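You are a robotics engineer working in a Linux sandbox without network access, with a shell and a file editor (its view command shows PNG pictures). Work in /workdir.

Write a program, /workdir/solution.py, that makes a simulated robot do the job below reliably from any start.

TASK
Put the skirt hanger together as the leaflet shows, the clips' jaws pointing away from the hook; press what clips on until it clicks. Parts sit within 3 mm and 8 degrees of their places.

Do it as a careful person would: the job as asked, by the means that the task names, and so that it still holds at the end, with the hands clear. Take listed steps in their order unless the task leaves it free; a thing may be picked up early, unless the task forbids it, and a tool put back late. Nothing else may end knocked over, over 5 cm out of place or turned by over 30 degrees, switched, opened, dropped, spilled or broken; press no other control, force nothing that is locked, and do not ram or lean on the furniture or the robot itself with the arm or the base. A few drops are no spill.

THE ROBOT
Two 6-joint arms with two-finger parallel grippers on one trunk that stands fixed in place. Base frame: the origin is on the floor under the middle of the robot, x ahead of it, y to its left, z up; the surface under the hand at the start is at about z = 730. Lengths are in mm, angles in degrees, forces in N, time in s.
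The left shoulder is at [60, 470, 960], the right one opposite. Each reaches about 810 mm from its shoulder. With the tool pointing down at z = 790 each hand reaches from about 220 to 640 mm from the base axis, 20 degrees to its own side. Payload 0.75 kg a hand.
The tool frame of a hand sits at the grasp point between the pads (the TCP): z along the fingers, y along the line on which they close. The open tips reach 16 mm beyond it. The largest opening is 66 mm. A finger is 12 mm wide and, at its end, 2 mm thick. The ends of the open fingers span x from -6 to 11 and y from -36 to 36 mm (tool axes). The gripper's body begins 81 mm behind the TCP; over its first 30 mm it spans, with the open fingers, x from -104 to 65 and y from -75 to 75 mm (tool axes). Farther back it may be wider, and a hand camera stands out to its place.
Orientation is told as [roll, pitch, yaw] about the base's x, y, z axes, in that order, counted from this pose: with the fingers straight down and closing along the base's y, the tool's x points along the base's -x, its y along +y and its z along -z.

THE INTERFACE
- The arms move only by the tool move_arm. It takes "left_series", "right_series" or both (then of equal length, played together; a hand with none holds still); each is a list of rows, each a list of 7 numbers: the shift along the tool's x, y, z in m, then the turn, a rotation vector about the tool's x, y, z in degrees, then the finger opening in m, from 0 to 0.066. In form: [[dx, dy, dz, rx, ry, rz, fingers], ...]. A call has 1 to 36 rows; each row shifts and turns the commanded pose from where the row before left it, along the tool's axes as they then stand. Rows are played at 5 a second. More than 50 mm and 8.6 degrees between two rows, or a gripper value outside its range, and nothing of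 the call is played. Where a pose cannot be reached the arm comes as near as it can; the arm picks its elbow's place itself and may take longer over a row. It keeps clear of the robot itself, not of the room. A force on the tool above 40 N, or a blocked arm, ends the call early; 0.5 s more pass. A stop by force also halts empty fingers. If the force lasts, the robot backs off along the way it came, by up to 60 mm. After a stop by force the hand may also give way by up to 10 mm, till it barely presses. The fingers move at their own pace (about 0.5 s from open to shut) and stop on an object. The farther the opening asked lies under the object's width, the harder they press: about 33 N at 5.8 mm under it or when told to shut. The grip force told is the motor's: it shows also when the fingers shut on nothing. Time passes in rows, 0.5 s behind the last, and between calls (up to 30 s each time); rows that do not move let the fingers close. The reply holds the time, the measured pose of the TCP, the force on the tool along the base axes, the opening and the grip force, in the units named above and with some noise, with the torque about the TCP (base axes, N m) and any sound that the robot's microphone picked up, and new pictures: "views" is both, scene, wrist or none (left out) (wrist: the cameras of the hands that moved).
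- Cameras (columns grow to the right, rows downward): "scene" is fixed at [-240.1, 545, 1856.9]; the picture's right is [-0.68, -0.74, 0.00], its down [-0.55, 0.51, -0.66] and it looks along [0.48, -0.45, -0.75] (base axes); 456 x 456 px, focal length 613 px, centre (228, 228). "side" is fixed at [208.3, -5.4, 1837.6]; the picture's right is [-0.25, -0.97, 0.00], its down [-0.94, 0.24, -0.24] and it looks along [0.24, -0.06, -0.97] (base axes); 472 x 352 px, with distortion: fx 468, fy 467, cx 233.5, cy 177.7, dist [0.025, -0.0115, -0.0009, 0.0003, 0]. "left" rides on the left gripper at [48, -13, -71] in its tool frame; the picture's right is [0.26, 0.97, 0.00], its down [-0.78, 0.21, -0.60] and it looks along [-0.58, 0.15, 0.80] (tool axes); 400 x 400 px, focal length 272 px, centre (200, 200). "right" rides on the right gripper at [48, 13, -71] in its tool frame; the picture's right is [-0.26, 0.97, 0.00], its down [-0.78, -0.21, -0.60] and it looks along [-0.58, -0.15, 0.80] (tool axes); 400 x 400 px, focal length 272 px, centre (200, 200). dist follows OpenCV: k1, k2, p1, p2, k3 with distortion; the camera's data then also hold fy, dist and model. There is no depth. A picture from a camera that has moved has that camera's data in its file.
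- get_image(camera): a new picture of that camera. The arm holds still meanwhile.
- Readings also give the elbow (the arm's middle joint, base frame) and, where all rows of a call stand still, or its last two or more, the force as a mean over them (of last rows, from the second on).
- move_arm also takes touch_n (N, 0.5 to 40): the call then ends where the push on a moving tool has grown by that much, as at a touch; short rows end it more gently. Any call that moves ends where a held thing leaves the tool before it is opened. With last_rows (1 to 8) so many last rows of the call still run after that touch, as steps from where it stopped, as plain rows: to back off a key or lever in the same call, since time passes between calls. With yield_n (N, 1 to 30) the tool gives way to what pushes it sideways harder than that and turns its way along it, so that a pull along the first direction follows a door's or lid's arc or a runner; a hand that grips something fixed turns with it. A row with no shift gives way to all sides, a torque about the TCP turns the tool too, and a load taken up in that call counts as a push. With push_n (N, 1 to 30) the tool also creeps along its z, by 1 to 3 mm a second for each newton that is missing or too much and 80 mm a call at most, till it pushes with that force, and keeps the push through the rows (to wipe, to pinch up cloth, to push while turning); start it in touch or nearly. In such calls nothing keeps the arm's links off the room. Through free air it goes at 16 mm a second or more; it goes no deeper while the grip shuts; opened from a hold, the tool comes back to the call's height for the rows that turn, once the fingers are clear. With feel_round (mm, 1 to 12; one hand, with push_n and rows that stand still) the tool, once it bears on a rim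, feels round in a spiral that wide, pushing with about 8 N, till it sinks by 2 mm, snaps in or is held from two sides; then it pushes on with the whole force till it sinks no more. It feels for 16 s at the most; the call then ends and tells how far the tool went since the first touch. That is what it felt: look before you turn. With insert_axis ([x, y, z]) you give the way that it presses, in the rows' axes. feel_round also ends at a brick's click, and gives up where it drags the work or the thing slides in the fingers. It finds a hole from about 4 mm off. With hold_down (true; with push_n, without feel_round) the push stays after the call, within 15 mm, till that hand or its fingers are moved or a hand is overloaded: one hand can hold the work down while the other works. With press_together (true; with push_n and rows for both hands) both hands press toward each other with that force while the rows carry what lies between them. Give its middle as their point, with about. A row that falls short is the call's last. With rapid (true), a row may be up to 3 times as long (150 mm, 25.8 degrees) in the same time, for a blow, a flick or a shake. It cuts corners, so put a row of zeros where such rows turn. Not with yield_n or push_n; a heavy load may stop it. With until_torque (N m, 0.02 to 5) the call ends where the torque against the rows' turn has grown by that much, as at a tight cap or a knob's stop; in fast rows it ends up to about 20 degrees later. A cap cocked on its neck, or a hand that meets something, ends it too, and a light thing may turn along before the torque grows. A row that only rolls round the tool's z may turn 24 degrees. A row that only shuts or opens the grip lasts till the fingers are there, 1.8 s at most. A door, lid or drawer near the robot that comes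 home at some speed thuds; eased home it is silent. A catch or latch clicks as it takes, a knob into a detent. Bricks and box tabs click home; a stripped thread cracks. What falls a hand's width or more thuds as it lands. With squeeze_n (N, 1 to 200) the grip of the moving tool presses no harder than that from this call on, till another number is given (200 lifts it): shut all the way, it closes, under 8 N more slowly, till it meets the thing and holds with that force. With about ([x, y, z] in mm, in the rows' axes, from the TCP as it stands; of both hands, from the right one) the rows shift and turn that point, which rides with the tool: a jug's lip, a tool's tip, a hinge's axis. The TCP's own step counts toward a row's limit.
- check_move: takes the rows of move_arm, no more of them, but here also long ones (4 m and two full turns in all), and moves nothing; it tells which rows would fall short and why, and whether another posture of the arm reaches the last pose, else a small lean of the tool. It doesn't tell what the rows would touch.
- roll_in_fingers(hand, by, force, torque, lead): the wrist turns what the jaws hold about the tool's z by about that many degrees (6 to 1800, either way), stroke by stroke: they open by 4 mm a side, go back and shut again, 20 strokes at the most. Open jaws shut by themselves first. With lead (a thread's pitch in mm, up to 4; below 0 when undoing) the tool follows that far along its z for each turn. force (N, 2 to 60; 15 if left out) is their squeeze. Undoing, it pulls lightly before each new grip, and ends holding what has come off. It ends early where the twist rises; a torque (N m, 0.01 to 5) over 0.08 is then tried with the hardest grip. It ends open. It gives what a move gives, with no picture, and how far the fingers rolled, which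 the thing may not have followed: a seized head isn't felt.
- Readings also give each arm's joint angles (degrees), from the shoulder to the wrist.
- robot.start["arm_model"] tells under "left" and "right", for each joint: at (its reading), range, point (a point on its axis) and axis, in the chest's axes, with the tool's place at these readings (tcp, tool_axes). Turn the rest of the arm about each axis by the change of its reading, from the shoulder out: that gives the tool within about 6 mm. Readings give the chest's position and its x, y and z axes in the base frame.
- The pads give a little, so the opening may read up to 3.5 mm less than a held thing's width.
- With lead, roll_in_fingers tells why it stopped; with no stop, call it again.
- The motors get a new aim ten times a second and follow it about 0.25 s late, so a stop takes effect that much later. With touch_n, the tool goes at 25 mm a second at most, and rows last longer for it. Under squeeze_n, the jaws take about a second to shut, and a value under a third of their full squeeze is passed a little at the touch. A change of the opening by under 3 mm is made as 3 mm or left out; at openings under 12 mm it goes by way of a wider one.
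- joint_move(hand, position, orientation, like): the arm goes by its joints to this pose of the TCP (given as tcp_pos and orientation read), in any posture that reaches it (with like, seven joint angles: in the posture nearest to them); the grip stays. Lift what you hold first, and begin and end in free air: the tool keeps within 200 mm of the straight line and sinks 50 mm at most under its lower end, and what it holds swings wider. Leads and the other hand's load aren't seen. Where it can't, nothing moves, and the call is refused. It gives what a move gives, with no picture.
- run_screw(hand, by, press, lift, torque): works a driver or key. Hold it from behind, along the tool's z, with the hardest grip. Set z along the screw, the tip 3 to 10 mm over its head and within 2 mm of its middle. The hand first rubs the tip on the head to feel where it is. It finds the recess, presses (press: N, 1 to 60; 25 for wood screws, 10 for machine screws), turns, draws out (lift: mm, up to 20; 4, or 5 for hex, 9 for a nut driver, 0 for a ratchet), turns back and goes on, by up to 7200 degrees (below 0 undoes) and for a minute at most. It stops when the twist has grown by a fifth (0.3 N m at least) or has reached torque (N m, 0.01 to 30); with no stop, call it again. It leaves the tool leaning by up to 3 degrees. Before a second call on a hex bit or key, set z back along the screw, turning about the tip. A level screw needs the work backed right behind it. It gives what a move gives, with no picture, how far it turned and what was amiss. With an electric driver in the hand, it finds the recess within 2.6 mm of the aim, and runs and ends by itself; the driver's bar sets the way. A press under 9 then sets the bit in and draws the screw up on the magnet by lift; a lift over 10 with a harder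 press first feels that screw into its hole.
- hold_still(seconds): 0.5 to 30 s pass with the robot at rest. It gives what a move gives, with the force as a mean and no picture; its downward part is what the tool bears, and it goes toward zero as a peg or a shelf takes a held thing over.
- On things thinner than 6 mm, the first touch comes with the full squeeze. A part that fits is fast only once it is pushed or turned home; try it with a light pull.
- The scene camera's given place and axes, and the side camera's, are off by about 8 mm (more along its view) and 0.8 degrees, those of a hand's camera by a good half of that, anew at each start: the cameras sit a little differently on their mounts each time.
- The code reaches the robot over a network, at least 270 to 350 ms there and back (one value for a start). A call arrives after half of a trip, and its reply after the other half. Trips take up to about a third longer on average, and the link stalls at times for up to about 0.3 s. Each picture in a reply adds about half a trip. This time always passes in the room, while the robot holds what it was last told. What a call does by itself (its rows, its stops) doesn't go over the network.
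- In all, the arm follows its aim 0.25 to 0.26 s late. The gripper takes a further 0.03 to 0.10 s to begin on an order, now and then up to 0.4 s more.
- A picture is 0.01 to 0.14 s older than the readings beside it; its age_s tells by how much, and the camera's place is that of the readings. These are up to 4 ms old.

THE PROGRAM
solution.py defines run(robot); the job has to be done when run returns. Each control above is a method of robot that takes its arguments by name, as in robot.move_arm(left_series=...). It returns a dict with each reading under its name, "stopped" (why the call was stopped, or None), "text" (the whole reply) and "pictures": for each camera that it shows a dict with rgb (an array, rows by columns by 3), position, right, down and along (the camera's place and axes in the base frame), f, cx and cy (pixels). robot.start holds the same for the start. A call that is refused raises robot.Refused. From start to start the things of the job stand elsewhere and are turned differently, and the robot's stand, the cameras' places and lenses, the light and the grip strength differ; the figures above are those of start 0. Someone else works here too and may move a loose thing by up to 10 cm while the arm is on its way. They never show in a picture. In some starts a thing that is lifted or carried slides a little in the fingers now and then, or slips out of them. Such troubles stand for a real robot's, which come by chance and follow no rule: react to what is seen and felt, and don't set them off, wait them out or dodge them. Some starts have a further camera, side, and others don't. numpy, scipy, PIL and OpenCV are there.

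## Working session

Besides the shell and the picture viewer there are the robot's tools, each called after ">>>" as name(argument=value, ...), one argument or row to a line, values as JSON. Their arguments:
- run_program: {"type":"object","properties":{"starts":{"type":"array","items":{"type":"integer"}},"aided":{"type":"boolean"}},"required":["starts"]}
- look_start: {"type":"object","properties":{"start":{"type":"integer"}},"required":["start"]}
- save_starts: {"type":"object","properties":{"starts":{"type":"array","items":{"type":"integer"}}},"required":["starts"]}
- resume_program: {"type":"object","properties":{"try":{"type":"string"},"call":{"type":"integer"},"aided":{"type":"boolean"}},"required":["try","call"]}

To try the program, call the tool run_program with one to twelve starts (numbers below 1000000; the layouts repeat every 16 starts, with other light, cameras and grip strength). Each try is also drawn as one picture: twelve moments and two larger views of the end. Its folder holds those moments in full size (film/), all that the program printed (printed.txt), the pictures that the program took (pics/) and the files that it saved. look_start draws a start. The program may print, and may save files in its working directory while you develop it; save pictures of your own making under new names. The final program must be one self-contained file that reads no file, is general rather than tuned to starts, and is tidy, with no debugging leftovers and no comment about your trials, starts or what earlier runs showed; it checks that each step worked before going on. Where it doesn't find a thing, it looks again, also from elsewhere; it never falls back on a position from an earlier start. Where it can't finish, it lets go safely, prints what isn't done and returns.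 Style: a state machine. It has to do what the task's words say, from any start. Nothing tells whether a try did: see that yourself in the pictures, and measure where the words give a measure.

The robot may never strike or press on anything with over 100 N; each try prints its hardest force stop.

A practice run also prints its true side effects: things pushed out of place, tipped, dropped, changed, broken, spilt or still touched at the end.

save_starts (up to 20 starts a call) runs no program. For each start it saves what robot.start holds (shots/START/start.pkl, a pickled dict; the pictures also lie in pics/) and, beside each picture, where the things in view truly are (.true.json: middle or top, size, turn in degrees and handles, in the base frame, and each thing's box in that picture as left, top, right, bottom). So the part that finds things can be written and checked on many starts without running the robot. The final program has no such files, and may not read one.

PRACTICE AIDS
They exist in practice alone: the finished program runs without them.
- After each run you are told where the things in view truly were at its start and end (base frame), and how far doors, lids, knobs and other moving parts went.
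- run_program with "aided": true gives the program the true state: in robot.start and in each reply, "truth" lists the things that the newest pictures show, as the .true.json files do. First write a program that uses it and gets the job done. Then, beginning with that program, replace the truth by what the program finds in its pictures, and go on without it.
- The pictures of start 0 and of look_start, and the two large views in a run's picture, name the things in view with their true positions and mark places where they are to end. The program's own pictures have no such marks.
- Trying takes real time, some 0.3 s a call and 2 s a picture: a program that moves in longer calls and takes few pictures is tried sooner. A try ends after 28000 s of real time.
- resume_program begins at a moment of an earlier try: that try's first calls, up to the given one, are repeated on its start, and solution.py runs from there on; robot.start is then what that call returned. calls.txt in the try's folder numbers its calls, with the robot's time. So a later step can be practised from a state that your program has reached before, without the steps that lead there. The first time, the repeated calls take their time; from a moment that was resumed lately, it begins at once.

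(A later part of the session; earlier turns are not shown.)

```bash
cd /workdir && cat src/h_job.py
```

```text
# ---------------------------------------------------------------------------- the job


class Job(Work):
    """The state machine: each state is a method that returns the next one."""
    PATIENCE = 200  # states for one step

    def __init__(self, robot):
        super().__init__(robot)
        self.checkpoint = self.set_up  # where the work goes on after a setback
        self.resume = self.touch_table  # where it goes on after the frame has been brought back
        self.lane = self.home = self.area = None
        self.part, self.leads = None, []  # where the next part is thought to lie, and where else it may
        self.passing = None  # how it is to change hands, if it has to be turned over
        self.footing = None  # the tool's pose before it last lifted the part
        self.astray = self.fell = self.located = self.studied = False
        self.effort = self.looks = self.tries = self.presses = self.pushes = 0

    def run(self):
        state = self.set_up
        while state:
            log("STATE", state.__name__, STEPS[self.done % len(STEPS)][0])
            self.effort += 1
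            try:
                state = self.give_up() if self.effort > self.PATIENCE else state()
            except (Setback, self.robot.Refused):
                log("SETBACK", WHERE())
                state = self.recover

    # ------------------------------------------------------------------------ getting ready

    def set_up(self):
        """Calibrate the arms in turn, until both have seen the frame in one place."""
        lays = {}
        for arm in self.arms:
            arm.resume()
        for arm in (self.right, self.left) * 3:
            if arm in lays and self.tie(arm, lays[arm]):
                self.checkpoint, self.effort = self.map_table, 0
                return self.map_table
            if not self.locate(arm, 2 if arm in lays else 6):
                break
            lays[arm] = len(self.lays) - 1
        self.effort += 80
        return self.set_up

    def map_table(self):
        """Find the trays and the parts, and a place between the trays where both arms reach the frame."""
        right, left = self.survey(self.right, -430), self.survey(self.left, 240)
        trays = [plan.layer(GREEN, TRAY) > 0.5 for plan in (right, left)]
        right_ys, left_ys = (Plan.Y[tray.sum(1) > 40, 0] for tray in trays)
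        if not (len(right_ys) and len(left_ys)):
            self.effort += 80
            return self.map_table
        far = Plan.X[0, trays[0].sum(0) > 40].max()
        self.lane = (right_ys.max() + left_ys.min()) / 2
        self.home = flat(370, np.clip(-110, right_ys.max() + 175, left_ys.min() - 168), TABLE, -90)
        self.area = ((Plan.Y > right_ys.min() - 100) & (Plan.Y < left_ys.max() + 100)
                     & (Plan.X < far + np.where(Plan.Y < right_ys.max(), 70, 10)))
        for arm, ys in ((self.right, right_ys), (self.left, left_ys)):
            arm.berth, arm.wall, arm.leaflet = ys.mean(), right_ys.min() - 165, (far + 15, right_ys.max() + 20)
        log("trays", right_ys[[0, -1]], left_ys[[0, -1]], far)
        for name, kind in KINDS.items():
            count = sum(n == name for n, _ in STEPS)
            known = lookalikes(self.lying, kind.stuff)
            found = (left if name in STAGES else right).spot(SHAPES[name], kind.stuff, kind.lying, kind.top,
                                                             kind.period, count, self.area, known)
            self.loose[name] = sorted((T for score, T in found if score > 0.3), key=lambda T: -apart(T, self.home))
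            log(name, [(round(float(s), 2), P(T)) for s, T in found])
        self.checkpoint, self.effort = self.find_frame, 0
        return self.bring_frame

    def find_frame(self):
        """Look for the frame all over the table, with a hand that is free."""
        free = [arm for arm in self.arms if not arm.laden]
        self.located = self.locate(self.right if self.right in free and self.effort < 100 else free[0], 2)
        self.effort += 6 if self.located else 80
        return self.bring_frame if self.located else self.find_frame

    def bring_frame(self):
        """Drag the frame to its place, unless the held part's target is still in reach."""
        laden = self.right.laden or self.left.laden
        if laden and self.reaches(self.arm, self.arm.tool, self.target @ self.move.grasp):
            return self.carry
        if self.off_home() > (10 if laden or self.drags else 20):
            return self.bring_frame if self.drag_frame(self.frame_way(self.home, self.lane)) else self.find_frame
        self.drags = 0
        return self.carry if laden else self.resume

    def off_home(self):
        """How far the frame is from its place, in mm or in half degrees."""
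        return max(apart(self.frame, self.home), 2 * abs(wrap(yaw_of(self.frame) - yaw_of(self.home))))

    def touch_table(self):
        """Feel how high the table is for each hand."""
        for arm in self.arms:
            self.other(arm).park()
            point = act(self.frame, (-70 * arm.side, 0, 0))
            arm.opening = OPEN
            arm.travel(arm.over(point, arm.bearing(point), 90), look=True)
            if not self.see_frame(arm, (3, 3, 2, 0.5, 0.5, 1)):
                return self.find_frame
            for x, y in ((-95, -40), (-40, 30)):
                self.sound(arm, act(levelled(self.frame, TABLE), (x * arm.side, y, 0)))
        self.refine()
        log("error", self.left.error, self.right.error)
        self.checkpoint, self.located, self.effort = self.search, False, 0
        mark(self, "ready")
        return self.choose

    # ------------------------------------------------------------------------ taking a part

    def choose(self):
        """Decide which part is next. One that has gone astray comes first, since it may be in the way."""
        if self.done == len(STEPS):
            return self.finish
        if self.off_home() > (40 if self.astray else 20):
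            self.resume = self.search if self.astray else self.choose
            return self.bring_frame
        loose, grasp = self.loose[self.name], pinch(self.kind.point, self.kind.yaw)
        if loose and not self.leads and not self.astray:
            loose[:] = sorted(loose, key=lambda T: min(5, self.room(T @ grasp, self.kind.width)))
            self.leads = [loose.pop()]
        if not self.leads:
            return self.search
        self.part, self.studied, self.passing = self.leads.pop(), False, None
        return self.inspect

    def search(self):
        """Look for the part: first around where it was last, then over each third of the table."""
        kind, rounds = self.kind, self.looks % 4
        self.looks += 1
        self.astray &= rounds < 3
        if rounds == 0 and self.part is not None:
            plan = self.look_around(self.nearest(self.part), [self.part[:3, 3]] * 3, 190, 0)
        else:
            sides = [(self.right, -430), (self.right, -160), (self.left, 240)]
            plan = self.survey(*sides[::-1 if self.name in STAGES else 1][rounds - 1])
            self.effort += 8
        known = lookalikes(self.placed + self.lying, kind.stuff)
        found = plan.spot(self.shape, kind.stuff, TRAY + 3, kind.top, kind.period, 3, self.area, known)
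        self.leads = [T for score, T in found[::-1] if score > max(0.4 if self.looks < 5 else 0.25, 0.7 * found[0][0])]
        log("found", [(round(float(s), 2), P(T)) for s, T in found])
        return self.choose

    def inspect(self):
        """Find the exact pose of a part that lies flat, and decide which hand takes it and how."""
        others = [(self.hanger, self.frame)]
        for look in range(3):
            move = self.route(self.part) if tilt_of(self.part) < 5 else None
            if not move:
                break
            arm, guess = move.arm, move.source
            log("move", arm.name, move.cost, P(move.source), P(move.grasp), move.final)
            self.other(arm).park()
            arm.opening = OPEN
            arm.travel(self.lookout(arm, raised(levelled(guess, guess[2, 3]) @ move.grasp, 32)), look=True)
            view = arm.view()
            fit = self.fit_lying([view], guess, 16, others)
            log("inspect", fit.share, fit.seen, P(fit.pose), TRUE(self.name, fit.pose))
            if fit.share < (0.55 if self.studied else 0.68) or fit.seen < 30 or not self.lies_flat(fit.pose):
                break
            self.note(view, fit.pose)
            self.part = self.flatten(view, fit.pose, others)
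            room, change = self.room(self.part @ move.grasp, move.width), untwist(inv(guess) @ fit.pose)
            log("level", P(self.part), room, len(self.rim), self.on_tray)
            if self.is_seated():
                return self.recheck
            same = np.linalg.norm(change[:2]) < 6 and np.linalg.norm(change[3:]) < 20
            if same and (look or room > 3) and arm.joints(self.part @ move.grasp) is not None:
                self.move = move
                cramped = room < 3 and not self.is_staged(self.part)
                return self.approach if cramped or self.fumbles % 3 == 2 else self.pick
        return self.study

    def study(self):
        """Find the part's pose, however it lies, by looking at it from several sides."""
        arm, again, self.studied = self.nearest(self.part), self.studied, True
        arm.opening = OPEN
        points = act(self.part, np.outer((-0.7, 0, 0.7), (*self.kind.span, 0)) + self.kind.point)
        views = self.look_around(arm, points[np.argsort(-points[:, 1])], 75, 18).views
        if not views:
            return self.choose
        fit = self.fit_lying(views, self.part, 120, [(self.hanger, self.frame)])
        log("study", len(views), fit.share, fit.seen, P(fit.pose), TRUE(self.name, fit.pose))
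        if fit.share < 0.55 or fit.seen < 30:
            return self.choose
        moved = apart(fit.pose, self.part)
        self.note(views[-1], fit.pose)
        if self.is_seated():
            return self.recheck
        if again or not self.lies_flat(fit.pose) and moved < 25:
            return self.approach
        return self.inspect

    def note(self, view, part):
        """Take note of where the part has been seen."""
        self.part, self.looks = part, 0
        self.loose[self.name] = [T for T in self.loose[self.name] if apart(T, part) > 10]
        self.find_tray(view, part)

    def is_seated(self):
        """Tells whether the part lies on its seat, and pushing it home has not been tried in vain."""
        return self.pushes < 3 and self.miss(self.part)[0] < 2.5 and tilt_of(self.part) < 20

    def recheck(self):
        self.move = self.route(self.frame @ self.seat)
        return self.check if self.move else self.find_frame

    def approach(self):
        """Get ready to turn over or lay aside a part that cannot go straight to its seat."""
        if self.name in STAGES and tilt_of(self.part) > 165 and self.is_staged(self.part):
            self.passing = self.hand_over(self.part)
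        move = self.passing[0] if self.passing else self.rescue(self.part)
        log("RESCUE", move and (move.arm.name, round(move.cost), P(move.source @ move.grasp), move.width,
                                P(move.target), P(move.target @ move.grasp)))
        if not move:
            return self.choose
        self.move, self.part = move, move.source
        self.other(move.arm).park()
        move.arm.opening = OPEN
        move.arm.travel(raised(move.source @ move.grasp, 35))
        return self.pick

    def pick(self):
        """Take the part, and note how it sits in the fingers."""
        arm, grasp, width = self.arm, self.move.grasp, self.move.width
        goal = self.part @ grasp
        bottom, top = self.shape.heights(self.part)
        play = np.clip(self.room(goal, width) - 1.5, 3.5, 7.5) + 3.5 * abs(goal[2, 1])
        arm.opening = min(OPEN, width + 2 * play)
        arm.go(raised(goal, 25), step=20)
        self.fumbles += 1
        arm.descend(goal, min(20, top - act(goal, TIP)[2] + 3))
        log("at", untwist(inv(goal) @ arm.tool), arm.force, arm.opening)
        arm.grip(0, look=True)
        log("grip", arm.width, arm.force)
        if self.name == "bar" and width == self.kind.width and arm.grips(self.kind.top):  # it is on edge
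            self.part, self.passing = raised(self.part @ self.roll(90), (width - self.kind.top) / 2), None
            self.move = self.move._replace(grasp=inv(self.part) @ goal, width=self.kind.top, final=False)
            log("ON EDGE")
        if not arm.grips(self.move.width):
            log("WIDTH", arm.width)
            return self.recover
        share = self.note_grip(self.part)
        if self.move.final and self.name == "clip":
            if self.fit_held(self.appears @ flat(0, 1.8, 0, 180), 2).share > share:
                log("FLIPPED")
                return self.recover
        self.leads, self.astray = [], False
        self.fumbles = self.tries = self.looks = self.presses = self.pushes = 0
        self.left.heard = self.right.heard = ""
        arm.hang = arm.tool[2, 3] - bottom + (6 if tilt_of(self.part) > 20 else 0)
        return self.lift

    def lift(self):
        """Lift the part, and see that it comes free if it lay on the hanger."""
        on_hanger = self.miss(self.part)[0] < 15 or not self.move.final and apart(self.part, self.frame) < 170
        self.footing = self.arm.tool
        self.arm.lift(25, look=on_hanger)
        if on_hanger and self.is_caught():
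            return self.put_back
        return self.pass_on if self.passing else self.carry

    def put_back(self):
        """The part has taken the hanger along. Put it down again."""
        log("CAUGHT")
        self.arm.go(self.footing, step=4, free=False)
        self.part, self.fumbles, self.astray = self.arm.tool @ self.held, 1, True
        self.let_go(12)
        self.resume = self.check if self.clicked() and self.move.final else self.search
        return self.find_frame

    def pass_on(self):
        """Hold the part on end, and let the other hand take it from its other side."""
        giver, (_, move, meeting) = self.arm, self.passing
        giver.travel(pose(MEETING, giver.tool[:3, :3]))
        giver.go(meeting @ self.move.grasp, level=False, look=True)
        if not self.holding():
            return self.dropped
        self.see_held()
        taker, part = move.arm, giver.tool @ self.held
        taker.opening = move.width + 30
        taker.go(part @ move.grasp @ pose(-40 * UP), look=True)
        fit = taker.view().fit(self.shape, part, (4, 4, 4, 1.5, 1.5, 1.5), pose(MEETING))
        log("offered", fit.share, fit.seen, untwist(inv(part) @ fit.pose))
        if fit.share < 0.55:
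            return self.swing_back
        taker.settle(fit.pose @ move.grasp @ pose(2 * UP), 1.5)
        taker.grip(0)
        log("taken", taker.width, taker.force, giver.force)
        if taker.grips(move.width):
            self.move, taker.hang, giver.hang = move, giver.hang, None
            self.note_grip(fit.pose)
        return self.swing_back

    def swing_back(self):
        """Draw the empty hand off the part that is held on end, and hold that level again."""
        free = self.other(self.arm)
        free.grip(OPEN)
        if apart(free.tool, self.arm.tool) < 120:
            free.go(free.tool @ pose(-60 * UP), step=15)
        free.park()
        self.arm.go(pose(MEETING, (self.target @ self.move.grasp)[:3, :3]), level=False)
        return self.carry

    # ------------------------------------------------------------------------ putting it in its place

    def carry(self):
        """Bring the part near its place, and look at both."""
        arm, expected = self.arm, self.target
        if not self.reaches(arm, arm.tool, self.over_target(0)):
            return self.set_aside
        self.other(arm).park()
        goal = self.lookout(arm, self.over_target(self.hover()), self.kind.aside)
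        if apart(arm.tool, self.over_target(0)) < 20:
            arm.go(goal, step=12, look=True, free=False)
        else:
            arm.travel(goal, look=True)
        if not self.holding():
            return self.dropped
        seen, located, self.located = self.see_held(), self.located, False
        others = [(self.shape, arm.tool @ self.held)]
        if self.frame_is_gone(arm, others) and not located:
            return self.find_frame
        if apart(expected, self.target) > 12:
            return self.carry
        if not self.move.final:
            return self.lay_down
        if self.name not in ("clip", "marker"):
            others += [(SHAPES[name], T) for name, T in self.placed]
            self.see_frame(arm, (1, 1, 0.1, 0.07, 0.07, 0.4), pose(act(arm.tool, (30, 0, 40))), others, SHAPES["frame"])
        return self.insert if seen else self.set_aside

    def set_aside(self):
        """Choose a place where the held part can be laid down and taken anew."""
        part = self.arm.tool @ self.held
        move = self.easiest(self.asides(self.arm, part, inv(self.held), self.move.width, 0, list(self.rests(part))))
        self.move = move or self.move._replace(target=inv(self.frame) @ levelled(part, LOW - 15), final=False)
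        return self.carry if move else self.lay_down

    def lay_down(self):
        arm = self.arm
        arm.go(self.over_target(max(15, self.hover())))
        arm.settle(self.over_target(15), 2)
        arm.go(self.over_target(-1), step=4, free=False)
        log("laid", self.standing())
        up = np.eye(3)[np.abs(self.target[2, :3]).argmax()]
        centre = self.target @ pose(self.shape.centre)
        fallen = pose(centre[:3, 3], rot(righting(centre, up * np.sign(centre[2, :3]))) @ centre[:3, :3])
        fallen = fallen @ pose(-self.shape.centre)
        self.part = raised(fallen, self.shape.heights(self.target)[0] - self.shape.heights(fallen)[0])
        if self.is_upside_down():
            self.part = self.part @ self.roll(180)
        self.leads, self.astray, self.layings = [self.part], True, self.layings + 1
        self.let_go(12)
        return self.choose

    def insert(self):
        """Lower the part onto its seat. Each further try aims a little farther off."""
        arm, kind = self.arm, self.kind
        spread = min(1.3, 0.25 * max(0, self.tries - 1))
        offset = flat(*self.random.normal(size=2) * spread, 0, self.random.normal() * 0.25 * spread)
        arm.go(self.over_target(self.hover(), offset), step=20)
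        for _ in range(6):
            arm.go(self.over_target(kind.rim + 4, offset), step=6)
            miss = self.standing() - untwist(offset)
            if np.hypot(miss[0], miss[1]) + max(kind.span) * np.radians(abs(miss[5])) < 0.9:
                break
        log("hover", self.standing(), HOVER(self))
        arm.go(self.over_target(max(-2, kind.rim - 6), offset), step=1.5, free=False)
        log("probe", self.standing(), arm.force)
        limit = kind.on + min(1.5, 0.3 * self.tries)
        if self.standing()[2] < max(kind.rim - 2, limit + 2):
            arm.go(self.over_target(-2, offset), step=2, free=False)
            log("down", self.standing(), arm.force)
        return self.press if self.clicked() or self.standing()[2] < limit else self.retry

    def press(self):
        """Press the part home and let go of it, unless it still stands too high or has yet to click."""
        self.part, self.astray = self.target, True
        for _ in range(2 * (self.name == "marker")):
            if abs(self.standing()[1]) > 0.7:
                self.arm.go(self.over_target(self.standing()[2] + 0.5), free=False)
                log("slid", self.standing(), self.arm.force)
        self.presses += 1
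        self.press_on(12 + 6 * (self.presses + self.kind.clicks) if self.kind.clicks else 6)
        if not self.clicked() and (self.standing()[2] > self.kind.on or self.kind.clicks and self.presses < 3):
            return self.retry
        log("IN", self.name, self.tries)
        self.let_go(7)
        return self.check

    def retry(self):
        """Lift the part off what it has missed."""
        self.tries, self.footing = self.tries + 1, self.arm.tool
        self.arm.lift(self.hover() - self.standing()[2], look=True)
        if not self.holding():
            return self.dropped
        if self.clicked() or self.is_caught():
            return self.put_back
        return self.set_aside if self.tries >= 10 or self.is_upside_down() else self.carry

    def is_upside_down(self):
        """A strip looks the same from both sides, but one that has fallen over does not click."""
        return self.name == "strip" and self.fell and self.presses >= 2

    def push_home(self):
        """Press on the part with the tips of the shut fingers."""
        arm = self.arm
        self.pushes += 1
        goal = self.target @ pose((0, self.kind.middle, self.kind.top), self.move.grasp[:3, :3]) @ pose(-TIP)
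        arm.opening = 0
        arm.go(raised(goal, 20))
        arm.settle(raised(goal, 6), 1.2)
        arm.go(goal, step=2, free=False)
        self.press_on(18 + 6 * self.pushes if self.kind.clicks else 12)
        arm.lift(20)
        arm.opening = OPEN
        return self.check

    def press_on(self, limit):
        """Press ever harder until the part has clicked home: up to the limit, and beyond it after a first click."""
        arm, command = self.arm, self.arm.command
        for force in range(6, 31, 6):
            if 0 < self.clicked() < self.kind.clicks or not self.clicked() and force <= limit:
                arm.bear_down(6)
                log("press", self.standing(), arm.force)
        arm.play([command])

    def let_go(self, play):
        arm = self.arm
        arm.hang = None
        arm.grip(arm.width + play)
        arm.lift(20 + 15 * abs(arm.tool[2, 1]))
        arm.opening = OPEN

    def check(self):
        """See that the part is on its seat, and that it has clicked if it clips on."""
        arm, located, self.located = self.arm, self.located, False
        self.other(arm).park()
        goal = self.lookout(arm, raised(self.target @ self.move.grasp, 32))
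        (arm.go if apart(arm.tool, self.target) < 60 else arm.travel)(goal, look=True)
        if self.frame_is_gone(arm, [(self.shape, self.target)]) and not located:
            self.resume = self.check
            return self.find_frame
        fit = self.fit_lying([arm.view()], self.target, 0 if self.clicked() else 30)
        log("CHECK", self.name, fit.share, untwist(inv(self.target) @ fit.pose), TRUE(self.name, self.target))
        beside, above = self.miss(fit.pose)
        in_place = fit.share > 0.55 and beside < 3.5
        if self.clicked() < self.kind.clicks or not (self.clicked() or in_place and above < 2 + self.kind.rim / 2):
            self.part, self.astray = self.target, True
            self.pushes += 3 * (not in_place)
            return self.push_home if self.pushes < 3 else self.search
        self.done += 1
        self.hanger = hanger_shape(self.done)
        self.part, self.leads, self.astray, self.fell = None, [], False, False
        self.effort = self.looks = self.pushes = self.layings = 0
        self.left.heard = self.right.heard = ""
        mark(self, self.done)
        return self.choose

    # ------------------------------------------------------------------------ setbacks and the end

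    def dropped(self):
        """The fingers have lost the part."""
        log("DROPPED", P(self.arm.tool @ self.held))
        self.part, self.astray, self.fell = levelled(self.arm.tool @ self.held, TRAY), True, True
        self.let_go(self.move.width + 10)
        return self.check if self.move.final and apart(self.part, self.target) < 10 else self.search

    def recover(self):
        """Get the hands clear after a stop or a bad grasp, and go on from what they hold."""
        for arm in self.arms:
            if not arm.laden and arm.tool[2, 3] < CLEAR - 20:
                self.astray = self.move is not None
                arm.grip(arm.width + 8)
                arm.lift(30)
            if not arm.laden:
                arm.opening = OPEN
        if not (self.left.laden or self.right.laden):
            return self.check if self.clicked() and self.move and self.move.final else self.checkpoint
        self.arm.grip(0)
        if not self.holding():
            return self.dropped
        if self.clicked() and self.move.final:
            return self.press
        if self.arm.tool[2, 3] > MEETING[2] - 50 and self.passing:
            return self.swing_back
        self.arm.lift(max(5, LOW + self.arm.hang - self.arm.tool[2, 3]))
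        return self.bring_frame

    def give_up(self):
        """Put down what is held, and tell what is left to do."""
        print("Not done:", ", ".join(name for name, _ in STEPS[self.done:]) or "moving the hands away")
        for arm in self.arms:
            with suppress(Setback, self.robot.Refused):
                if arm.laden:
                    arm.go(raised(arm.tool, TABLE + arm.hang - arm.tool[2, 3]), step=5, free=False, touch_n=8)
            with suppress(Setback, self.robot.Refused):
                arm.hang = None
                arm.grip(arm.width + 15)
                arm.park()

    def finish(self):
        self.checkpoint = self.finish
        for arm in self.arms:
            arm.park()
        print("The hanger is assembled.")


def run(robot):
    Job(robot).run()
```

```bash
cd /workdir && awk '/MARK 12/,/MARK 13/' runs/058_start1051/out.txt | cut -c1-200 | sed -n 1,110p
```

```text
#415 MARK 12 t= 987.0 cpu 49
#415 STATE choose plate
#415 STATE inspect plate
#415 move right 2.6 (478.0 -448.0 735.0 y-91.1 t0.0) (-3.8 0.0 18.2 y0.0 t180.0) True
#416 inspect 0.85 160.3 (477.6 -450.9 735.0 y-89.7 t0.1) 
#416 level (477.6 -450.9 735.0 y-89.7 t0.0) 19.14 0 True
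#416 STATE pick plate
#419 at [-0.18  1.47  0.16 -0.21  0.06 -0.28] [-7.1  0.3  3.2] 38.8
#420 grip 22.8 [-7.1  0.1  3.6]
#420 appears [ 0.76  0.01 -1.59  0.15 -1.23 -0.15] 0.75
#420 STATE lift plate
#421 STATE carry plate
#422 held 0.88 191.29 [-0.13  0.1  -1.71  0.31  2.08  0.45] 22.8
#422 see frame right 184.26 0.9 [ 1.05 -0.1   0.38  0.03  0.1  -0.34]
#422 see frame right 100.15 0.9 [-0.62  0.64 -0.34 -0.01 -0.09  0.21]
#422 STATE insert plate
#426 hover [ 0.56  0.57  9.65  0.3   0.06 -0.17] 
#427 probe [ 0.83 -0.25  3.23 -0.1  -0.14 -0.19] [-9.2 -8.9  5.9]
#428 down [ 0.2   0.57  3.24 -0.   -0.04 -0.19] [-7.7 -6.6  7.3]
#428 STATE press plate
#429 press [-0.19  1.1   3.23  0.1  -0.04 -0.08] [-4.2 -4.9 13.6]
#430 press [0.04 1.13 3.05 0.02 0.17 0.11] [-5.5 -5.1 20.1]
#431 press [-0.03  1.31  3.07 -0.08  0.37 -0.09] [-3.2 -3.3 26.3]
#432 press [-0.4   1.4   2.48 -0.18  0.57 -0.1 ] [-4.4 -6.4 29.7]
#433 press [-0.43  1.43 -0.82 -0.17  0.66 -0.12] [-5.4 -7.  32.3]
#434 STATE retry plate
#435 see frame right 184.04 0.91 [ 0.13  0.07  0.38 -0.02  0.13 -0.05]
#435 STATE carry plate
#436 held 0.86 191.32 [-1.83  0.   -5.24  0.18  2.65  0.34] 22.8
#436 see frame right 191.41 0.91 [ 0.11 -0.13  0.11 -0.02 -0.03  0.06]
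#436 see frame right 99.3 0.85 [-1.04  0.02 -0.52  0.04 -0.1  -0.01]
#436 STATE insert plate
#439 hover [ 0.2  -0.34  9.05 -0.01 -0.23  0.12] 
#440 probe [ 0.68  1.38  4.73  0.3  -0.04  0.  ] [-4.2 -3.9  8.6]
#441 down [-1.74  3.06  4.25  0.61  0.56 -0.11] [-5.5 -6.7  6.5]
#441 STATE retry plate
#442 see frame right 192.21 0.93 [ 0.1   1.64  0.61 -0.02  0.14  0.19]
#442 STATE carry plate
#443 held 0.83 191.32 [-1.83  0.01 -5.25  0.1   2.58  0.38] 22.8
#443 see frame right 186.11 0.9 [ 0.51  0.19 -0.1   0.02 -0.01  0.03]
#443 see frame right 98.12 0.82 [-1.25  0.26 -0.51  0.   -0.11 -0.04]
#443 STATE insert plate
#445 hover [-0.14 -1.03  7.06 -0.19 -0.03  0.46] 
#446 probe [-1.59  0.39  3.64  0.4   0.35 -0.17] [4.8 2.9 8.2]
#447 down [-2.56  0.95  4.34  0.4   0.25 -0.05] [-7.5 -6.5  7.3]
#447 STATE retry plate
#448 see frame right 191.29 0.94 [ 0.03  0.75  0.66 -0.03  0.14  0.23]
#448 STATE carry plate
#449 held 0.91 191.48 [-1.83  0.1  -5.6   0.06  2.95  0.53] 22.8
#449 see frame right 189.53 0.92 [ 0.18 -0.22 -0.23  0.02 -0.05 -0.01]
#449 see frame right 103.49 0.84 [-0.89  0.36 -0.43  0.01 -0.09  0.03]
#449 STATE insert plate
#451 hover [-0.13 -0.43  9.37  0.31  0.01  0.11] 
#452 probe [-1.51  0.87  4.77  0.01  0.01  0.02] [-10.   -9.1   8.7]
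#453 down [-1.84  1.43  4.47  0.21  0.21 -0.09] [0.  1.2 9.9]
#453 STATE retry plate
#454 see frame right 150.93 0.9 [-1.19  1.8   0.53 -0.01  0.16  0.13]
#454 STATE carry plate
#455 held 0.88 190.49 [-1.84  0.15 -5.81  0.04  3.15  0.64] 22.8
#455 see frame right 169.37 0.89 [ 0.54 -0.04 -0.05 -0.03 -0.01  0.05]
#455 see frame right 82.91 0.81 [-1.02  0.29 -0.48  0.03 -0.15  0.11]
#455 STATE insert plate
#457 hover [-0.07  0.4   9.69  0.01 -0.18 -0.04] 
#458 probe [-0.57  0.85  4.87  0.11 -0.09 -0.06] [-3.8 -3.6  7.3]
#459 down [-0.67  0.95  4.77  0.12 -0.08  0.05] [-6.  -6.4  8.4]
#459 STATE retry plate
#460 see frame right 170.74 0.9 [ 0.2  -0.53  0.39 -0.04  0.04 -0.02]
#460 STATE carry plate
#461 held 0.86 191.38 [-1.81  0.01 -5.25 -0.12  2.58  0.47] 22.8
#461 see frame right 169.56 0.91 [ 0.44  0.15  0.12  0.02  0.1  -0.1 ]
#461 see frame right 62.02 0.91 [-0.9   0.84 -0.52  0.02 -0.14  0.15]
#461 STATE insert plate
#466 hover [ 0.53 -1.37  9.89 -0.18  0.2   0.13] 
#467 probe [-1.71  0.81  4.45  0.53  0.29  0.42] [-3.4 -3.5  4.4]
#468 down [-1.49  0.91  4.35  0.53  0.19  0.52] [-4.  -3.5  7.8]
#468 STATE press plate
#469 press [-1.33  1.07  3.25  0.64  0.39  0.41] [ 6.2  5.9 13.9]
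#470 press [-1.14  0.91  3.06  0.43  0.39  0.31] [-2.7 -0.8 18.8]
#471 press [-0.96  1.02  2.96  0.43  0.49  0.21] [-0.2 -0.2 26.8]
#472 press [-0.59  0.91  2.67  0.34  0.59  0.1 ] [ 6.2  6.5 33.9]
#473 press [-0.52  1.02  2.68  0.34  0.68 -0.01] [ 0.  -0.1 39.2]
#474 STATE retry plate
#475 see frame right 190.33 0.93 [ 0.4  -0.63  0.49 -0.02  0.1  -0.06]
#475 STATE carry plate
#476 held 0.9 191.46 [-1.82  0.06 -5.43 -0.13  2.74  0.48] 22.8
#476 see frame right 168.31 0.89 [ 0.19 -0.22 -0.38 -0.   -0.12  0.12]
#476 see frame right 62.02 0.89 [-0.51  0.92 -0.13  0.02  0.    0.01]
#476 STATE insert plate
#478 hover [-2.48 -0.8   9.67 -0.13  0.01 -0.8 ] 
#479 probe [-3.05 -0.25  4.46  0.18  0.39 -0.83] [-4.3 -4.2  7.8]
#480 down [-4.09  0.75  4.56  0.49  0.69 -0.84] [-6.1 -5.   8.6]
#480 STATE press plate
#481 press [-4.08  1.2   4.46  0.38  0.69 -1.03] [-0.2  0.7 14.4]
#482 press [-3.55  1.76  4.16  0.28  0.59 -1.13] [-3.1 -2.8 19.7]
#483 press [-3.28  1.85  3.87  0.19  0.69 -1.13] [-1.6 -2.9 25.7]
#484 press [-3.03  1.97  3.78  0.19  0.89 -1.34] [ 4.3  3.8 33. ]
#485 press [-2.75  2.05  3.59  0.09  0.99 -1.54] [ 0.4 -1.6 37.9]
#486 STATE retry plate
#487 see frame right 146.66 0.89 [-0.77  1.78  0.39  0.02  0.18  0.01]
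#487 STATE carry plate
#488 held 0.87 191.28 [-1.82  0.02 -5.36 -0.16  3.13  0.43] 22.8
#488 see frame right 171.21 0.93 [-0.05 -0.27  0.21 -0.04 -0.02 -0.05]
#488 see frame right 79.8 0.85 [-1.27  0.25 -0.57  0.02 -0.13  0.05]
#488 STATE insert plate
#493 hover [-0.15 -1.01 10.29  0.01 -0.06  0.09] 
#494 probe [-1.31  0.76  4.46  0.31  0.03 -0.02] [-10.3  -9.7   7. ]
#495 down [-1.94  1.36  4.16  0.61  0.22 -0.03] [0.9 1.3 8.4]
#495 STATE press plate
#496 press [-2.05  1.66  3.46  0.61  0.32 -0.14] [-4.  -4.8 14.2]
#497 press [-1.85  1.88  3.36  0.71  0.32 -0.24] [ 4.7  3.4 20.9]
```

```bash
cd /workdir && cat src/g_work.py
```

```text
# ---------------------------------------------------------------------------- the parts and their ways

# stuff, lying, top: what a part looks like, at what height it is laid out, and how tall it is.
# period: the turn after which it is the same again.
# point, yaw, width: where and how turned the fingers' ends take it for its seat, and how wide it is there.
# play: how far from that point it may be taken just to be moved.
# ahead: how far the hand moves toward its camera's side to look straight down on what has to fit.
# aside, high: how far sideways, and how high over the table, the part is held to see the seat past it.
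# rim, on: how high above its seat the part is when it just touches what it goes onto, and at most when it has gone on.
# middle, span: its holes or the ends of its slot lie at middle - span and middle + span.
# clicks: how often it clicks as it clips on.
Kind = namedtuple("Kind", "stuff lying top period point yaw width play ahead aside high rim on middle span clicks")
KINDS = {
    "bar": Kind(STEEL, TRAY + 8, 5.4, 180, (0, 0, -1.5), 0, 11.8, (25, 0), 106, 18, 38, 13.1, 3.8, 0, (135, 0), 0),
    "strip": Kind(BROWN, TRAY + 8, 8.8, 180, (0, 0, 2.5), 90, 18, (0, 25), -28, 22, 33, 7.4, 3.8, 0, (0, 60), 1),
    "clip": Kind(PINK, TRAY, 17.5, 360, (0, 0.9, 4), 0, 47, (0, 11), -20, 0, 32, 10.5, 5, 10.5, (12, 0), 1),
    "hook": Kind(DARK, TRAY + 8, 7, 360, (0, -43, 2), 90, 54, (0, 0), -28, 0, 33, 13.4, 6, -43, (16, 0), 0),
    "plate": Kind(BROWN, TRAY, 8.6, 180, (0, 0, 2.5), 0, 23.8, (18, 0), -20, 28, 34, 5.2, 3.3, 0, (16, 0), 2),
    "marker": Kind(YELLOW, TRAY, 16.8, 180, (0, 0, 7), 90, 25.7, (0, 0), -22, 0, 37, 11.8, 6, 0, (0, 10), 1),
    "cap": Kind(DARK, TRAY, 14, 30, (0, 0, 4), 0, 21.7, (0, 0), -25, 0, 32, 7.8, 4.7, 0, (0, 0), 1)}

# The leaflet's steps: each part and its seat on the frame.
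STEPS = ([("bar", flat(0, y, 7.6)) for y in BAR_YS]
         + [("strip", flat(k * LEG_X, BAR_YS[1], 13)) for k in (1, -1)]
         + [("clip", flat(k * CLIP_X, y - 10.5, 2.5)) for y in BAR_YS for k in (-1, 1)]
         + [("hook", flat(0, RAIL_Y + 43, 7.8)), ("plate", flat(0, RAIL_Y, 16)), ("marker", flat(0, 114, 4.2))]
         + [("cap", flat(k * LEG_X, RAIL_Y, 7.8)) for k in (-1, 1)])

# Where a part is laid down to be taken anew: the long ones on the frame, where both hands reach, the others beside it.
STAGES = {"bar": flat(0, -54, 7.6), "strip": flat(-111, BAR_YS[1], 13)}
ASIDE = flat(85, 148, 0, 90)
MEETING = np.array([420.0, 0.0, 930.0])  # where a long part that is to be turned over changes hands

# An arm takes a part at the source with a grasp and brings it to a target on the frame, which is its seat if final.
Move = namedtuple("Move", "cost arm source grasp width target final")


def hanger_shape(count):
    """The frame after so many steps. Until the plate holds it, the hook droops and is no guide to the frame's place."""
    shape, droop = frame_shape(), pose((0, -32, 0), rot((-7, 0, 0))) @ pose((0, 32, 0))
    for k, (name, seat) in enumerate(STEPS[:count], 1):
        fast = name != "hook" or k < count
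        shape.add(SHAPES[name], seat if fast else seat @ droop, fast)
    return shape


def lookalikes(parts, stuff):
    """The corners of each block of those parts that are made of the stuff."""
    return [act(T, corners) for name, T in parts if KINDS[name].stuff == stuff for *_, corners in SHAPES[name].blocks]


class Work(Bench):
    """What is known of the parts, how the next one can be moved, and how it is seen."""

    def __init__(self, robot):
        super().__init__(robot)
        self.done = 0
        self.loose = {name: [] for name in KINDS}
        self.move = self.held = self.appears = self.taken = None
        self.on_tray, self.rim = False, np.zeros((0, 3))
        self.fumbles = self.layings = 0

    @property
    def name(self):
        return STEPS[self.done][0]

    @property
    def seat(self):
        return STEPS[self.done][1]

    @property
    def stage(self):
        return STAGES.get(self.name, ASIDE)

    @property
    def kind(self):
        return KINDS[self.name]

    @property
    def shape(self):
        return SHAPES[self.name]

    @property
    def box(self):
        return np.array([*self.shape.size[:2], self.kind.top])

    @property
    def long_axis(self):
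        return np.eye(3)[self.shape.size[:2].argmax()]

    @property
    def arm(self):
        return self.move.arm

    @property
    def target(self):
        return self.frame @ self.move.target

    @property
    def placed(self):
        return [(name, self.frame @ seat) for name, seat in STEPS[:self.done]]

    @property
    def lying(self):
        return [(name, T) for name, poses in self.loose.items() for T in poses]

    def roll(self, angle):
        """A turn of the part about its long middle line."""
        middle = pose(UP * self.kind.top / 2)
        return middle @ pose(R=rot(self.long_axis * angle)) @ inv(middle)

    def nearest(self, part):
        return min(self.arms, key=lambda arm: np.linalg.norm(part[:3, 3] - arm.chain.points[1]))

    # ------------------------------------------------------------------------ choosing moves

    def reaches(self, arm, start, goal):
        """Tells whether the arm can carry a part from one pose of its tool to another."""
        begin, end = (raised(T, max(0, LOW + 20 - T[2, 3])) for T in (start, goal))
        return (all(arm.joints(T, margin=3) is not None for T in (goal, drawn_back(goal, 10)))
                and all(arm.joints(T) is not None for T in (begin, drawn_back(start, 12)))
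                and arm.line(arm.joints(begin), end, level=True) is not None)

    def lookout(self, arm, tool, aside=0.0):
        """The tool's pose shifted so that the camera looks straight down on the part's place, as far as it reaches."""
        along = unit(tool[:3, 0] * (1, 1, 0))
        ahead = self.kind.ahead - 36 * (tool[:3, 2] @ along)
        goals = (pose(along * shift + np.cross(along, UP) * aside * arm.side) @ tool for shift in (ahead, 0.6 * ahead))
        return next((T for T in goals if arm.joints(raised(T, CLEAR - T[2, 3]), margin=4) is not None
                     and arm.joints(T, margin=4) is not None), tool)

    def room(self, tool, width):
        """How far the fingers may stand off a part on each side before they meet something."""
        near = [act(inv(tool) @ T, SHAPES[name].points) for name, T in self.lying if 8 < apart(T, tool) < 160]
        x, y, z = np.vstack([*near, act(inv(tool), self.rim), act(inv(tool) @ self.frame, self.hanger.points)]).T
        up = TIP[2] - z
        beside = (up > -1) & (x > -3 - 0.36 * up) & (x < 11 + 0.2 * up)
        return (np.abs(y) - 2.1 - 0.44 * up)[beside].min(initial=99) - width / 2

    def cramp(self, tool, width):
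        """The cost of a grasp for want of room. After vain tries, chance has a say so that another one is taken."""
        vain = self.fumbles + max(0, self.layings - 2)
        return 4 * max(0, 5 - self.room(tool, width)) + 12 * vain * self.random.random()

    def easiest(self, moves):
        return next((m for m in sorted(moves, key=lambda m: m.cost)
                     if self.reaches(m.arm, m.source @ m.grasp, self.frame @ m.target @ m.grasp)), None)

    def level_move(self, arm, source, target, final):
        """The easiest way for an arm to take the upright part from a pose to a place on the frame, or None."""
        kind, moves = self.kind, []
        spins = [flat(0, 0, 0, spin) for spin in range(0, 360, kind.period)]

        def strains(poses, base, grasp):
            qs = [(T, arm.joints(base @ T @ grasp)) for T in poses]
            return [(T, 2 * max(0, 12 - arm.chain.margin(q)) + 0.02 * abs(q[5])) for T, q in qs if q is not None]

        def poor_view(tool):
            return 0.4 * max(0, abs(kind.ahead) - 20 - apart(self.lookout(arm, raised(tool, 25)), tool))

        for turn, lean in product((0, 180)[:1 + (len(spins) < 3)], (0, 8, -8, 16, -16, 24, -24, 32)):
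            grasp = pinch(kind.point, kind.yaw + turn, lean)
            starts = [(T, cost + self.cramp(T @ grasp, kind.width))
                      for T, cost in strains([source @ spin for spin in spins], np.eye(4), grasp)]
            goals = [(T, cost + poor_view(self.frame @ T @ grasp))
                     for T, cost in strains([target @ spin for spin in spins], self.frame, grasp)]
            moves += [Move(abs(lean) + a + b, arm, start, grasp, kind.width, goal, final)
                      for (start, a), (goal, b) in product(starts, goals)]
        return self.easiest(moves)

    def route(self, source):
        """The first move on the upright part's easiest way to its seat, or None."""
        stage, moves = self.frame @ self.stage, []
        for arm in self.arms:
            moves.append(self.level_move(arm, source, self.seat, True))
            if self.name in STAGES and apart(source, stage) > 30:
                first = self.level_move(arm, source, self.stage, False)
                second = first and self.level_move(self.other(arm), stage, self.seat, True)
                moves.append(second and first._replace(cost=12 + 0.2 * first.cost + second.cost))
        return min(filter(None, moves), key=lambda m: m.cost, default=None)

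    def holds(self, part):
        """Grasps of the part however it lies, each with the width between the pads and a cost."""
        size, play = self.box, np.array([*self.kind.play, 0])
        middle, up = np.array([*self.kind.point[:2], size[2] / 2]), part[2, :3]
        for axis, sense, shift, depth in product(np.eye(3), (1, -1), (0, 1, -1), (0.75, 0.1, -0.25)):
            width, slant = size @ axis, abs(up @ axis)
            if width > 56 or slant > 0.62 or shift and not np.cross(play, axis).any():
                continue
            down = unit(axis * (up @ axis) - up)
            half = (size / 2 / np.maximum(np.abs(down), 0.01)).min()
            axes = np.c_[np.cross(sense * axis, down), sense * axis, down]
            for lean in (0, 20, -20, 38, -38) if half * (1 + depth) > 4.5 else ():
                tips = middle + shift * play + down * (depth * half - 0.06 * abs(lean))
                grasp = pose(tips, axes @ rot((0, lean, 0))) @ pose(-TIP)
                if act(part, tips)[2] - slant * (width / 2 + 4) > TABLE - 2.5:
                    yield grasp, width, self.cramp(part @ grasp, width) + 8 * (abs(shift) + 0.75 - depth)

    def rests(self, part):
        """Poses at the stage from which the part falls upright, or onto a face nearer to that, each with a cost."""
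        size = self.box
        for up in np.vstack([np.eye(3), -np.eye(3)]):
            turn, tall = righting(part, up), size @ np.abs(up)
            angle = np.linalg.norm(turn) if part[2, :3] @ up > -0.7 else np.inf
            wide = size[np.abs(np.cross(up, turn @ part[:3, :3])).argmax()]
            for short in (0, min(angle, 1.25 * np.degrees(np.arctan2(wide, tall)) - 27)) if angle < 180 else ():
                heading = yaw_of(pose(R=rot(turn)) @ part)
                R = rot(unit(turn) * (angle - max(0, short))) @ part[:3, :3]
                for spin in range(0, 360, 180 if size.max() > 100 else 45):
                    T = pose(R=rot(UP * (spin - heading)) @ R) @ pose(-self.shape.centre)
                    yield self.stage @ raised(T, -self.shape.heights(T)[0]), (1 - up[2]) * (70 + tall) + 0.3 * short

    def asides(self, arm, source, grasp, width, cost, rests):
        """The moves that bring the part with a grasp to one of the rests."""
        tilts = [(target, price, 180 - tilt_of(target @ grasp)) for target, price in rests]
        cost += 0.01 * (180 - tilt_of(source @ grasp)) ** 2
        return [Move(cost + price + 0.01 * tilt ** 2, arm, source, grasp, width, target, False)
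                for target, price, tilt in tilts if tilt < 48]

    def rescue(self, part):
        """The easiest way to lay aside a part that lies askew, has tumbled or is hemmed in, or None."""
        if self.name == "cap":
            part = part @ flat(0, 0, 0, np.degrees(np.arctan2(-part[2, 0], part[2, 1])))
        rests = list(self.rests(part))
        return self.easiest(move for grasp, width, cost in self.holds(part) for arm in self.arms
                            if arm.joints(part @ grasp, margin=4) is not None
                            for move in self.asides(arm, part, grasp, width, cost, rests))

    def hand_over(self, part):
        """The easiest two moves that turn a long part over, and the pose, on end, in which it changes hands."""
        def ways(arm, side, shift, targets):
            for turn, lean, target in product((0, 180), (10, 20, 30), targets):
                axes = rot(lean * np.cross(down, UP)) @ hand(self.kind.yaw + turn)
                grasp = side @ pose(self.kind.point + shift * down, axes) @ pose(-TIP)
                goal = self.frame @ target @ grasp
                q = arm.joints(pose(MEETING, goal[:3, :3]))
                line = q is not None and arm.line(q, meeting @ grasp)
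                if line and self.reaches(arm, arm.true_pose(q), goal):
                    yield Move(len(line) + abs(lean - 20), arm, part, grasp, self.kind.width, target, False)

        plans = []
        for giver, down in product(self.arms, (self.long_axis, -self.long_axis)):
            axes = np.c_[-UP, (0, -giver.side, 0), (-giver.side, 0, 0)] @ np.array([down, UP, np.cross(down, UP)])
            meeting = pose(MEETING, axes)
            plans += product(ways(giver, self.roll(180), 20, [inv(self.frame) @ part]),
                             ways(self.other(giver), np.eye(4), -20, [self.stage, self.stage @ flat(0, 0, 0, 180)]),
                             [meeting])
        return min(plans, key=lambda plan: plan[0].cost + plan[1].cost, default=None)

    # ------------------------------------------------------------------------ seeing the part

    def fit_lying(self, views, guess, attempts, others=()):
        """Fit the part near a guess: level if that will do, else tilted, else tumbled. It may lie either way round."""
        for view in views:
            view.blind |= view.covered(lookalikes(self.placed, self.kind.stuff), 4)
        shape, random = self.shape, self.random
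        centre, length = pose(shape.centre), shape.size[:2].max()
        along = self.long_axis
        turns = {"clip": (0, 180), "marker": (0, 90), "cap": range(0, 180, 30)}.get(self.name, (0,))
        level = pose(act(guess, shape.centre), rot(righting(guess, UP)) @ guess[:3, :3])

        def merit(fit):
            return fit.share - 0.1 * ramp(tilt_of(fit.pose), 3, 6)

        best = max((fit_views(views, shape, guess @ centre @ flat(0, 0, 0, turn) @ inv(centre), (5, 5, 3, 0.7, 0.7, 4),
                              pose(act(guess, self.kind.point)), others) for turn in turns[:2]), key=merit)
        seen = best.seen
        for attempt in range(attempts):
            if merit(best) > (0.86 if attempt < 16 else 0.72):
                break
            views = views[1:] + views[:1]
            tilts = np.where(along, 15, min(20, 1200 / length)) * (1, 1, 0) * (attempt >= 16)
            roll = random.uniform(-180, 180) if attempt >= 32 and (length < 100 or attempt % 2) else 0
            R = rot(UP * random.choice(turns)) @ rot(random.normal(size=3) * tilts) @ rot(along * roll)
            middle = level @ pose(random.normal(size=3) * (3 + along * length / 18), R)
            sight = unit(views[0].camera[:3, 3] - middle[:3, 3]) if len(views) == 1 else UP
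            rise = TABLE + random.uniform(0, 13) - shape.heights(middle @ inv(centre))[0]
            middle = pose(sight * rise / sight[2]) @ middle
            fit = fit_views(views, shape, middle @ inv(centre), (6, 6, 5, *(0.7 + tilts / 2 + 5 * UP)), middle, others)
            low = shape.heights(fit.pose)[0] - TABLE
            if merit(fit) > merit(best) + 0.03 and fit.seen > 0.6 * seen and -6 < low < 28:
                best = fit
        return best._replace(pose=self.right_way_up(views, best.pose, guess, others))

    def right_way_up(self, views, part, guess, others):
        """Of the poses that give the same outline, the one that the part's marks tell, or the nearest to the guess."""
        def likelihood(T):
            fits = [view.fit(MARKS[self.name], T, (1.5, 0.7, 0.7, 0.5, 0.1, 0.1), T, others)
                    for view in views if self.name in MARKS]
            return sum(fit.seen * (fit.share - 0.33) for fit in fits if fit.seen > 6) + T[:3, 2] @ guess[:3, 2]

        if self.name in ("bar", "strip", "plate", "cap"):
            part = max(part, part @ self.roll(180), key=likelihood)
        return part @ flat(0, 0, 0, -yaw_of(inv(guess) @ part)) if self.name == "cap" else part

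    def lies_flat(self, part):
        return tilt_of(part) < min(5, 630 / self.shape.size.max())

    def flatten(self, view, part, others):
        """The exact pose of a part that lies flat."""
        floors = (TRAY, self.kind.lying) if self.on_tray else (TABLE, self.frame[2, 3] + self.stage[2, 3])
        floor = min(floors, key=lambda z: abs(z - part[2, 3]))
        return view.fit(self.shape, levelled(part, 0.35 * floor + 0.65 * part[2, 3]), (2, 2, 0.1, 0.1, 0.1, 1),
                        pose(act(view.camera, (0, 0, 90))), others).pose

    def find_tray(self, view, part):
        """Take note of whether the part lies on a tray, and of the rim near it: that is where the green ends."""
        xs, ys = (part[k, 3] + np.arange(-70, 71, 2) for k in (0, 1))
        cells = np.dstack([*np.meshgrid(xs, ys), np.full((71, 71), TRAY_RIM)])
        points = act(inv(view.camera), cells)
        uv = view.pixels(points)
        shown = view.shows(points) & (view.sample(view.covered([act(part, self.shape.corners)], 3), uv) == 0)
        green = (shown & (view.sample(view.looks_like(GREEN), uv) > 0.5)).astype(np.uint8)
        tray = np.zeros_like(green)
        if green.sum() > 60:
            cv2.fillConvexPoly(tray, cv2.convexHull(cv2.findNonZero(green)), 1)
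        outside = (shown & (tray == 0)).astype(np.uint8)
        self.on_tray, self.rim = tray[35, 35] > 0, cells[cv2.dilate(outside, np.ones((5, 5), np.uint8)) & tray > 0]

    def is_staged(self, part):
        return apart(part, self.frame @ self.stage) < 15

    def miss(self, part):
        """How far beside and how far above their seats the holes of the part are."""
        holes = np.outer((-1, 1), (*self.kind.span, 0)) + (0, self.kind.middle, 0)
        seen = act(inv(self.frame @ self.seat) @ part, holes)
        off = min((seen[::k] - holes for k in (1, -1)[:1 + (self.kind.period < 360)]), key=np.linalg.norm)
        return np.abs(off[:, :2]).max(), off[:, 2].max()

    def fit_held(self, guess, slack=1.0):
        arm = self.arm
        return arm.view().fit(self.shape, arm.tool @ guess, np.array((1.5, 0.5, 1.5, 0.4, 1.5, 0.5)) * slack,
                              arm.tool @ pose(TIP))

    def note_grip(self, part):
        """Take note of how the part, which was at this pose, sits in the shut fingers. Tells how well that fits."""
        tips, grasp = self.arm.tool @ pose(TIP), self.move.grasp @ pose(TIP)
        off = untwist(inv(tips) @ part @ grasp) * (1, 0, 1, 0, 1, 0)
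        held = self.appears = pose(TIP) @ twist(off) @ inv(grasp)
        for _ in range(2):
            fit = self.fit_held(self.appears)
            self.appears = inv(self.arm.tool) @ fit.pose
        off = untwist(pose(-TIP) @ self.appears @ inv(held) @ pose(TIP))
        log("appears", off, fit.share)
        self.held = flat(*TIP, off[5]) @ pose(-TIP) @ held
        self.taken = self.held, self.appears
        return fit.share

    def holding(self):
        return self.arm.width > max(2, self.move.width - 5)

    def see_held(self):
        """Take note of how far the part has slid since it was taken. Tells whether it was seen."""
        fit = self.fit_held(self.appears)
        if fit.share < 0.7:
            fit = max(fit, self.fit_held(self.appears, 4), key=lambda f: f.share)
        if fit.share < 0.45:
            log("UNSEEN", fit.share)
            return False
        self.appears = inv(self.arm.tool) @ fit.pose
        sight = pose(TIP - 3 * UP, rot((0, -27, 0)))
        slide = untwist(inv(sight) @ self.appears @ inv(self.taken[1]) @ sight)
        log("held", fit.share, fit.seen, slide, self.arm.width)
        unsure = min(3, 200 / self.shape.size.max())  # degrees: the shorter the part, the less its pitch shows
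        slide[4] -= np.clip(slide[4], -unsure, unsure)
        slide *= np.abs(slide) > (0.8, 0.7, 2, 1.5, 0, 1)
        slide[2] *= slide[0] != 0  # a true slide is never along the line of sight alone
        self.held = sight @ twist(slide) @ inv(sight) @ self.taken[0]
        return True

    def over_target(self, height, offset=np.eye(4)):
        """The tool's pose that has the held part so high over its target."""
        return raised(self.target @ offset, height) @ inv(self.held)

    def hover(self):
        """How high over its target the held part is clear of the hanger."""
        return self.kind.high - self.shape.heights(self.move.target)[0]

    def standing(self):
        """The held part's pose in its target's frame, taken at the fingers."""
        point = pose((*self.kind.point[:2], 0))
        return untwist(inv(self.target @ point) @ self.arm.tool @ self.held @ point)

    def is_caught(self):
        """Tells whether the frame has left its place as the held part was lifted off it."""
        return self.frame_is_gone(self.arm, [(self.shape, self.arm.tool @ self.held)])

    def clicked(self):
        """How many catches have been heard to take, and not to pop open again, since the part was taken."""
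        count = 0
        for sound in re.findall("snap|click|pop", self.left.heard + self.right.heard):
            count = max(0, count - 1) if sound == "pop" else count + 1
        return count
```

```bash
cd /workdir && python3 tools/final.py && cp solution.py final_052.py && python3 -m py_compile solution.py && sed -n 1,60p solution.py && grep -nE "log\(|mark\(|TRUE|HOVER|WHERE|open\(|pickle|truth" solution.py
```

```text
LEFT P
longest line 120 lines 2113
"""Put the skirt hanger together as its leaflet shows.

Lengths are in mm, angles in degrees; a pose is a 4 x 4 matrix in the base frame.
"""
import re
from collections import namedtuple
from contextlib import suppress
from itertools import product

import cv2
import numpy as np

# ---------------------------------------------------------------------------- geometry

UP = np.array([0.0, 0.0, 1.0])
HAND_DOWN = np.diag([-1.0, 1.0, -1.0])


def unit(v):
    return v / np.maximum(np.linalg.norm(v, axis=-1, keepdims=True), 1e-12)


def ramp(x, low, high):
    """0 at low, 1 at high, constant beyond them."""
    return np.clip((x - low) / (high - low), 0, 1)


def wrap(angle, period=360):
    return (angle + period / 2) % period - period / 2


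def rot(vector):
    """The rotation matrix of a rotation vector."""
    return cv2.Rodrigues(np.radians(np.asarray(vector, float)))[0]


def rotvec(R):
    """The rotation vector of a rotation matrix."""
    axis = np.array([R[2, 1] - R[1, 2], R[0, 2] - R[2, 0], R[1, 0] - R[0, 1]]) / 2
    sine, cosine = np.linalg.norm(axis), (np.trace(R) - 1) / 2
    if cosine < -0.999:
        return np.degrees(cv2.Rodrigues(np.ascontiguousarray(R))[0].ravel())
    return np.degrees(np.arctan2(sine, cosine)) * unit(axis)


def pose(place=(0, 0, 0), R=np.eye(3)):
    T = np.eye(4)
    T[:3, :3], T[:3, 3] = R, place
    return T


def flat(x, y, z, yaw=0.0):
    return pose((x, y, z), rot((0, 0, yaw)))


def twist(six):
    return pose(six[:3], rot(six[3:]))


def untwist(T):
348:    t = np.log(rgb + 6) - white
355:    t = np.log(pixels[pixels.max(1) < 250] + 6)
```

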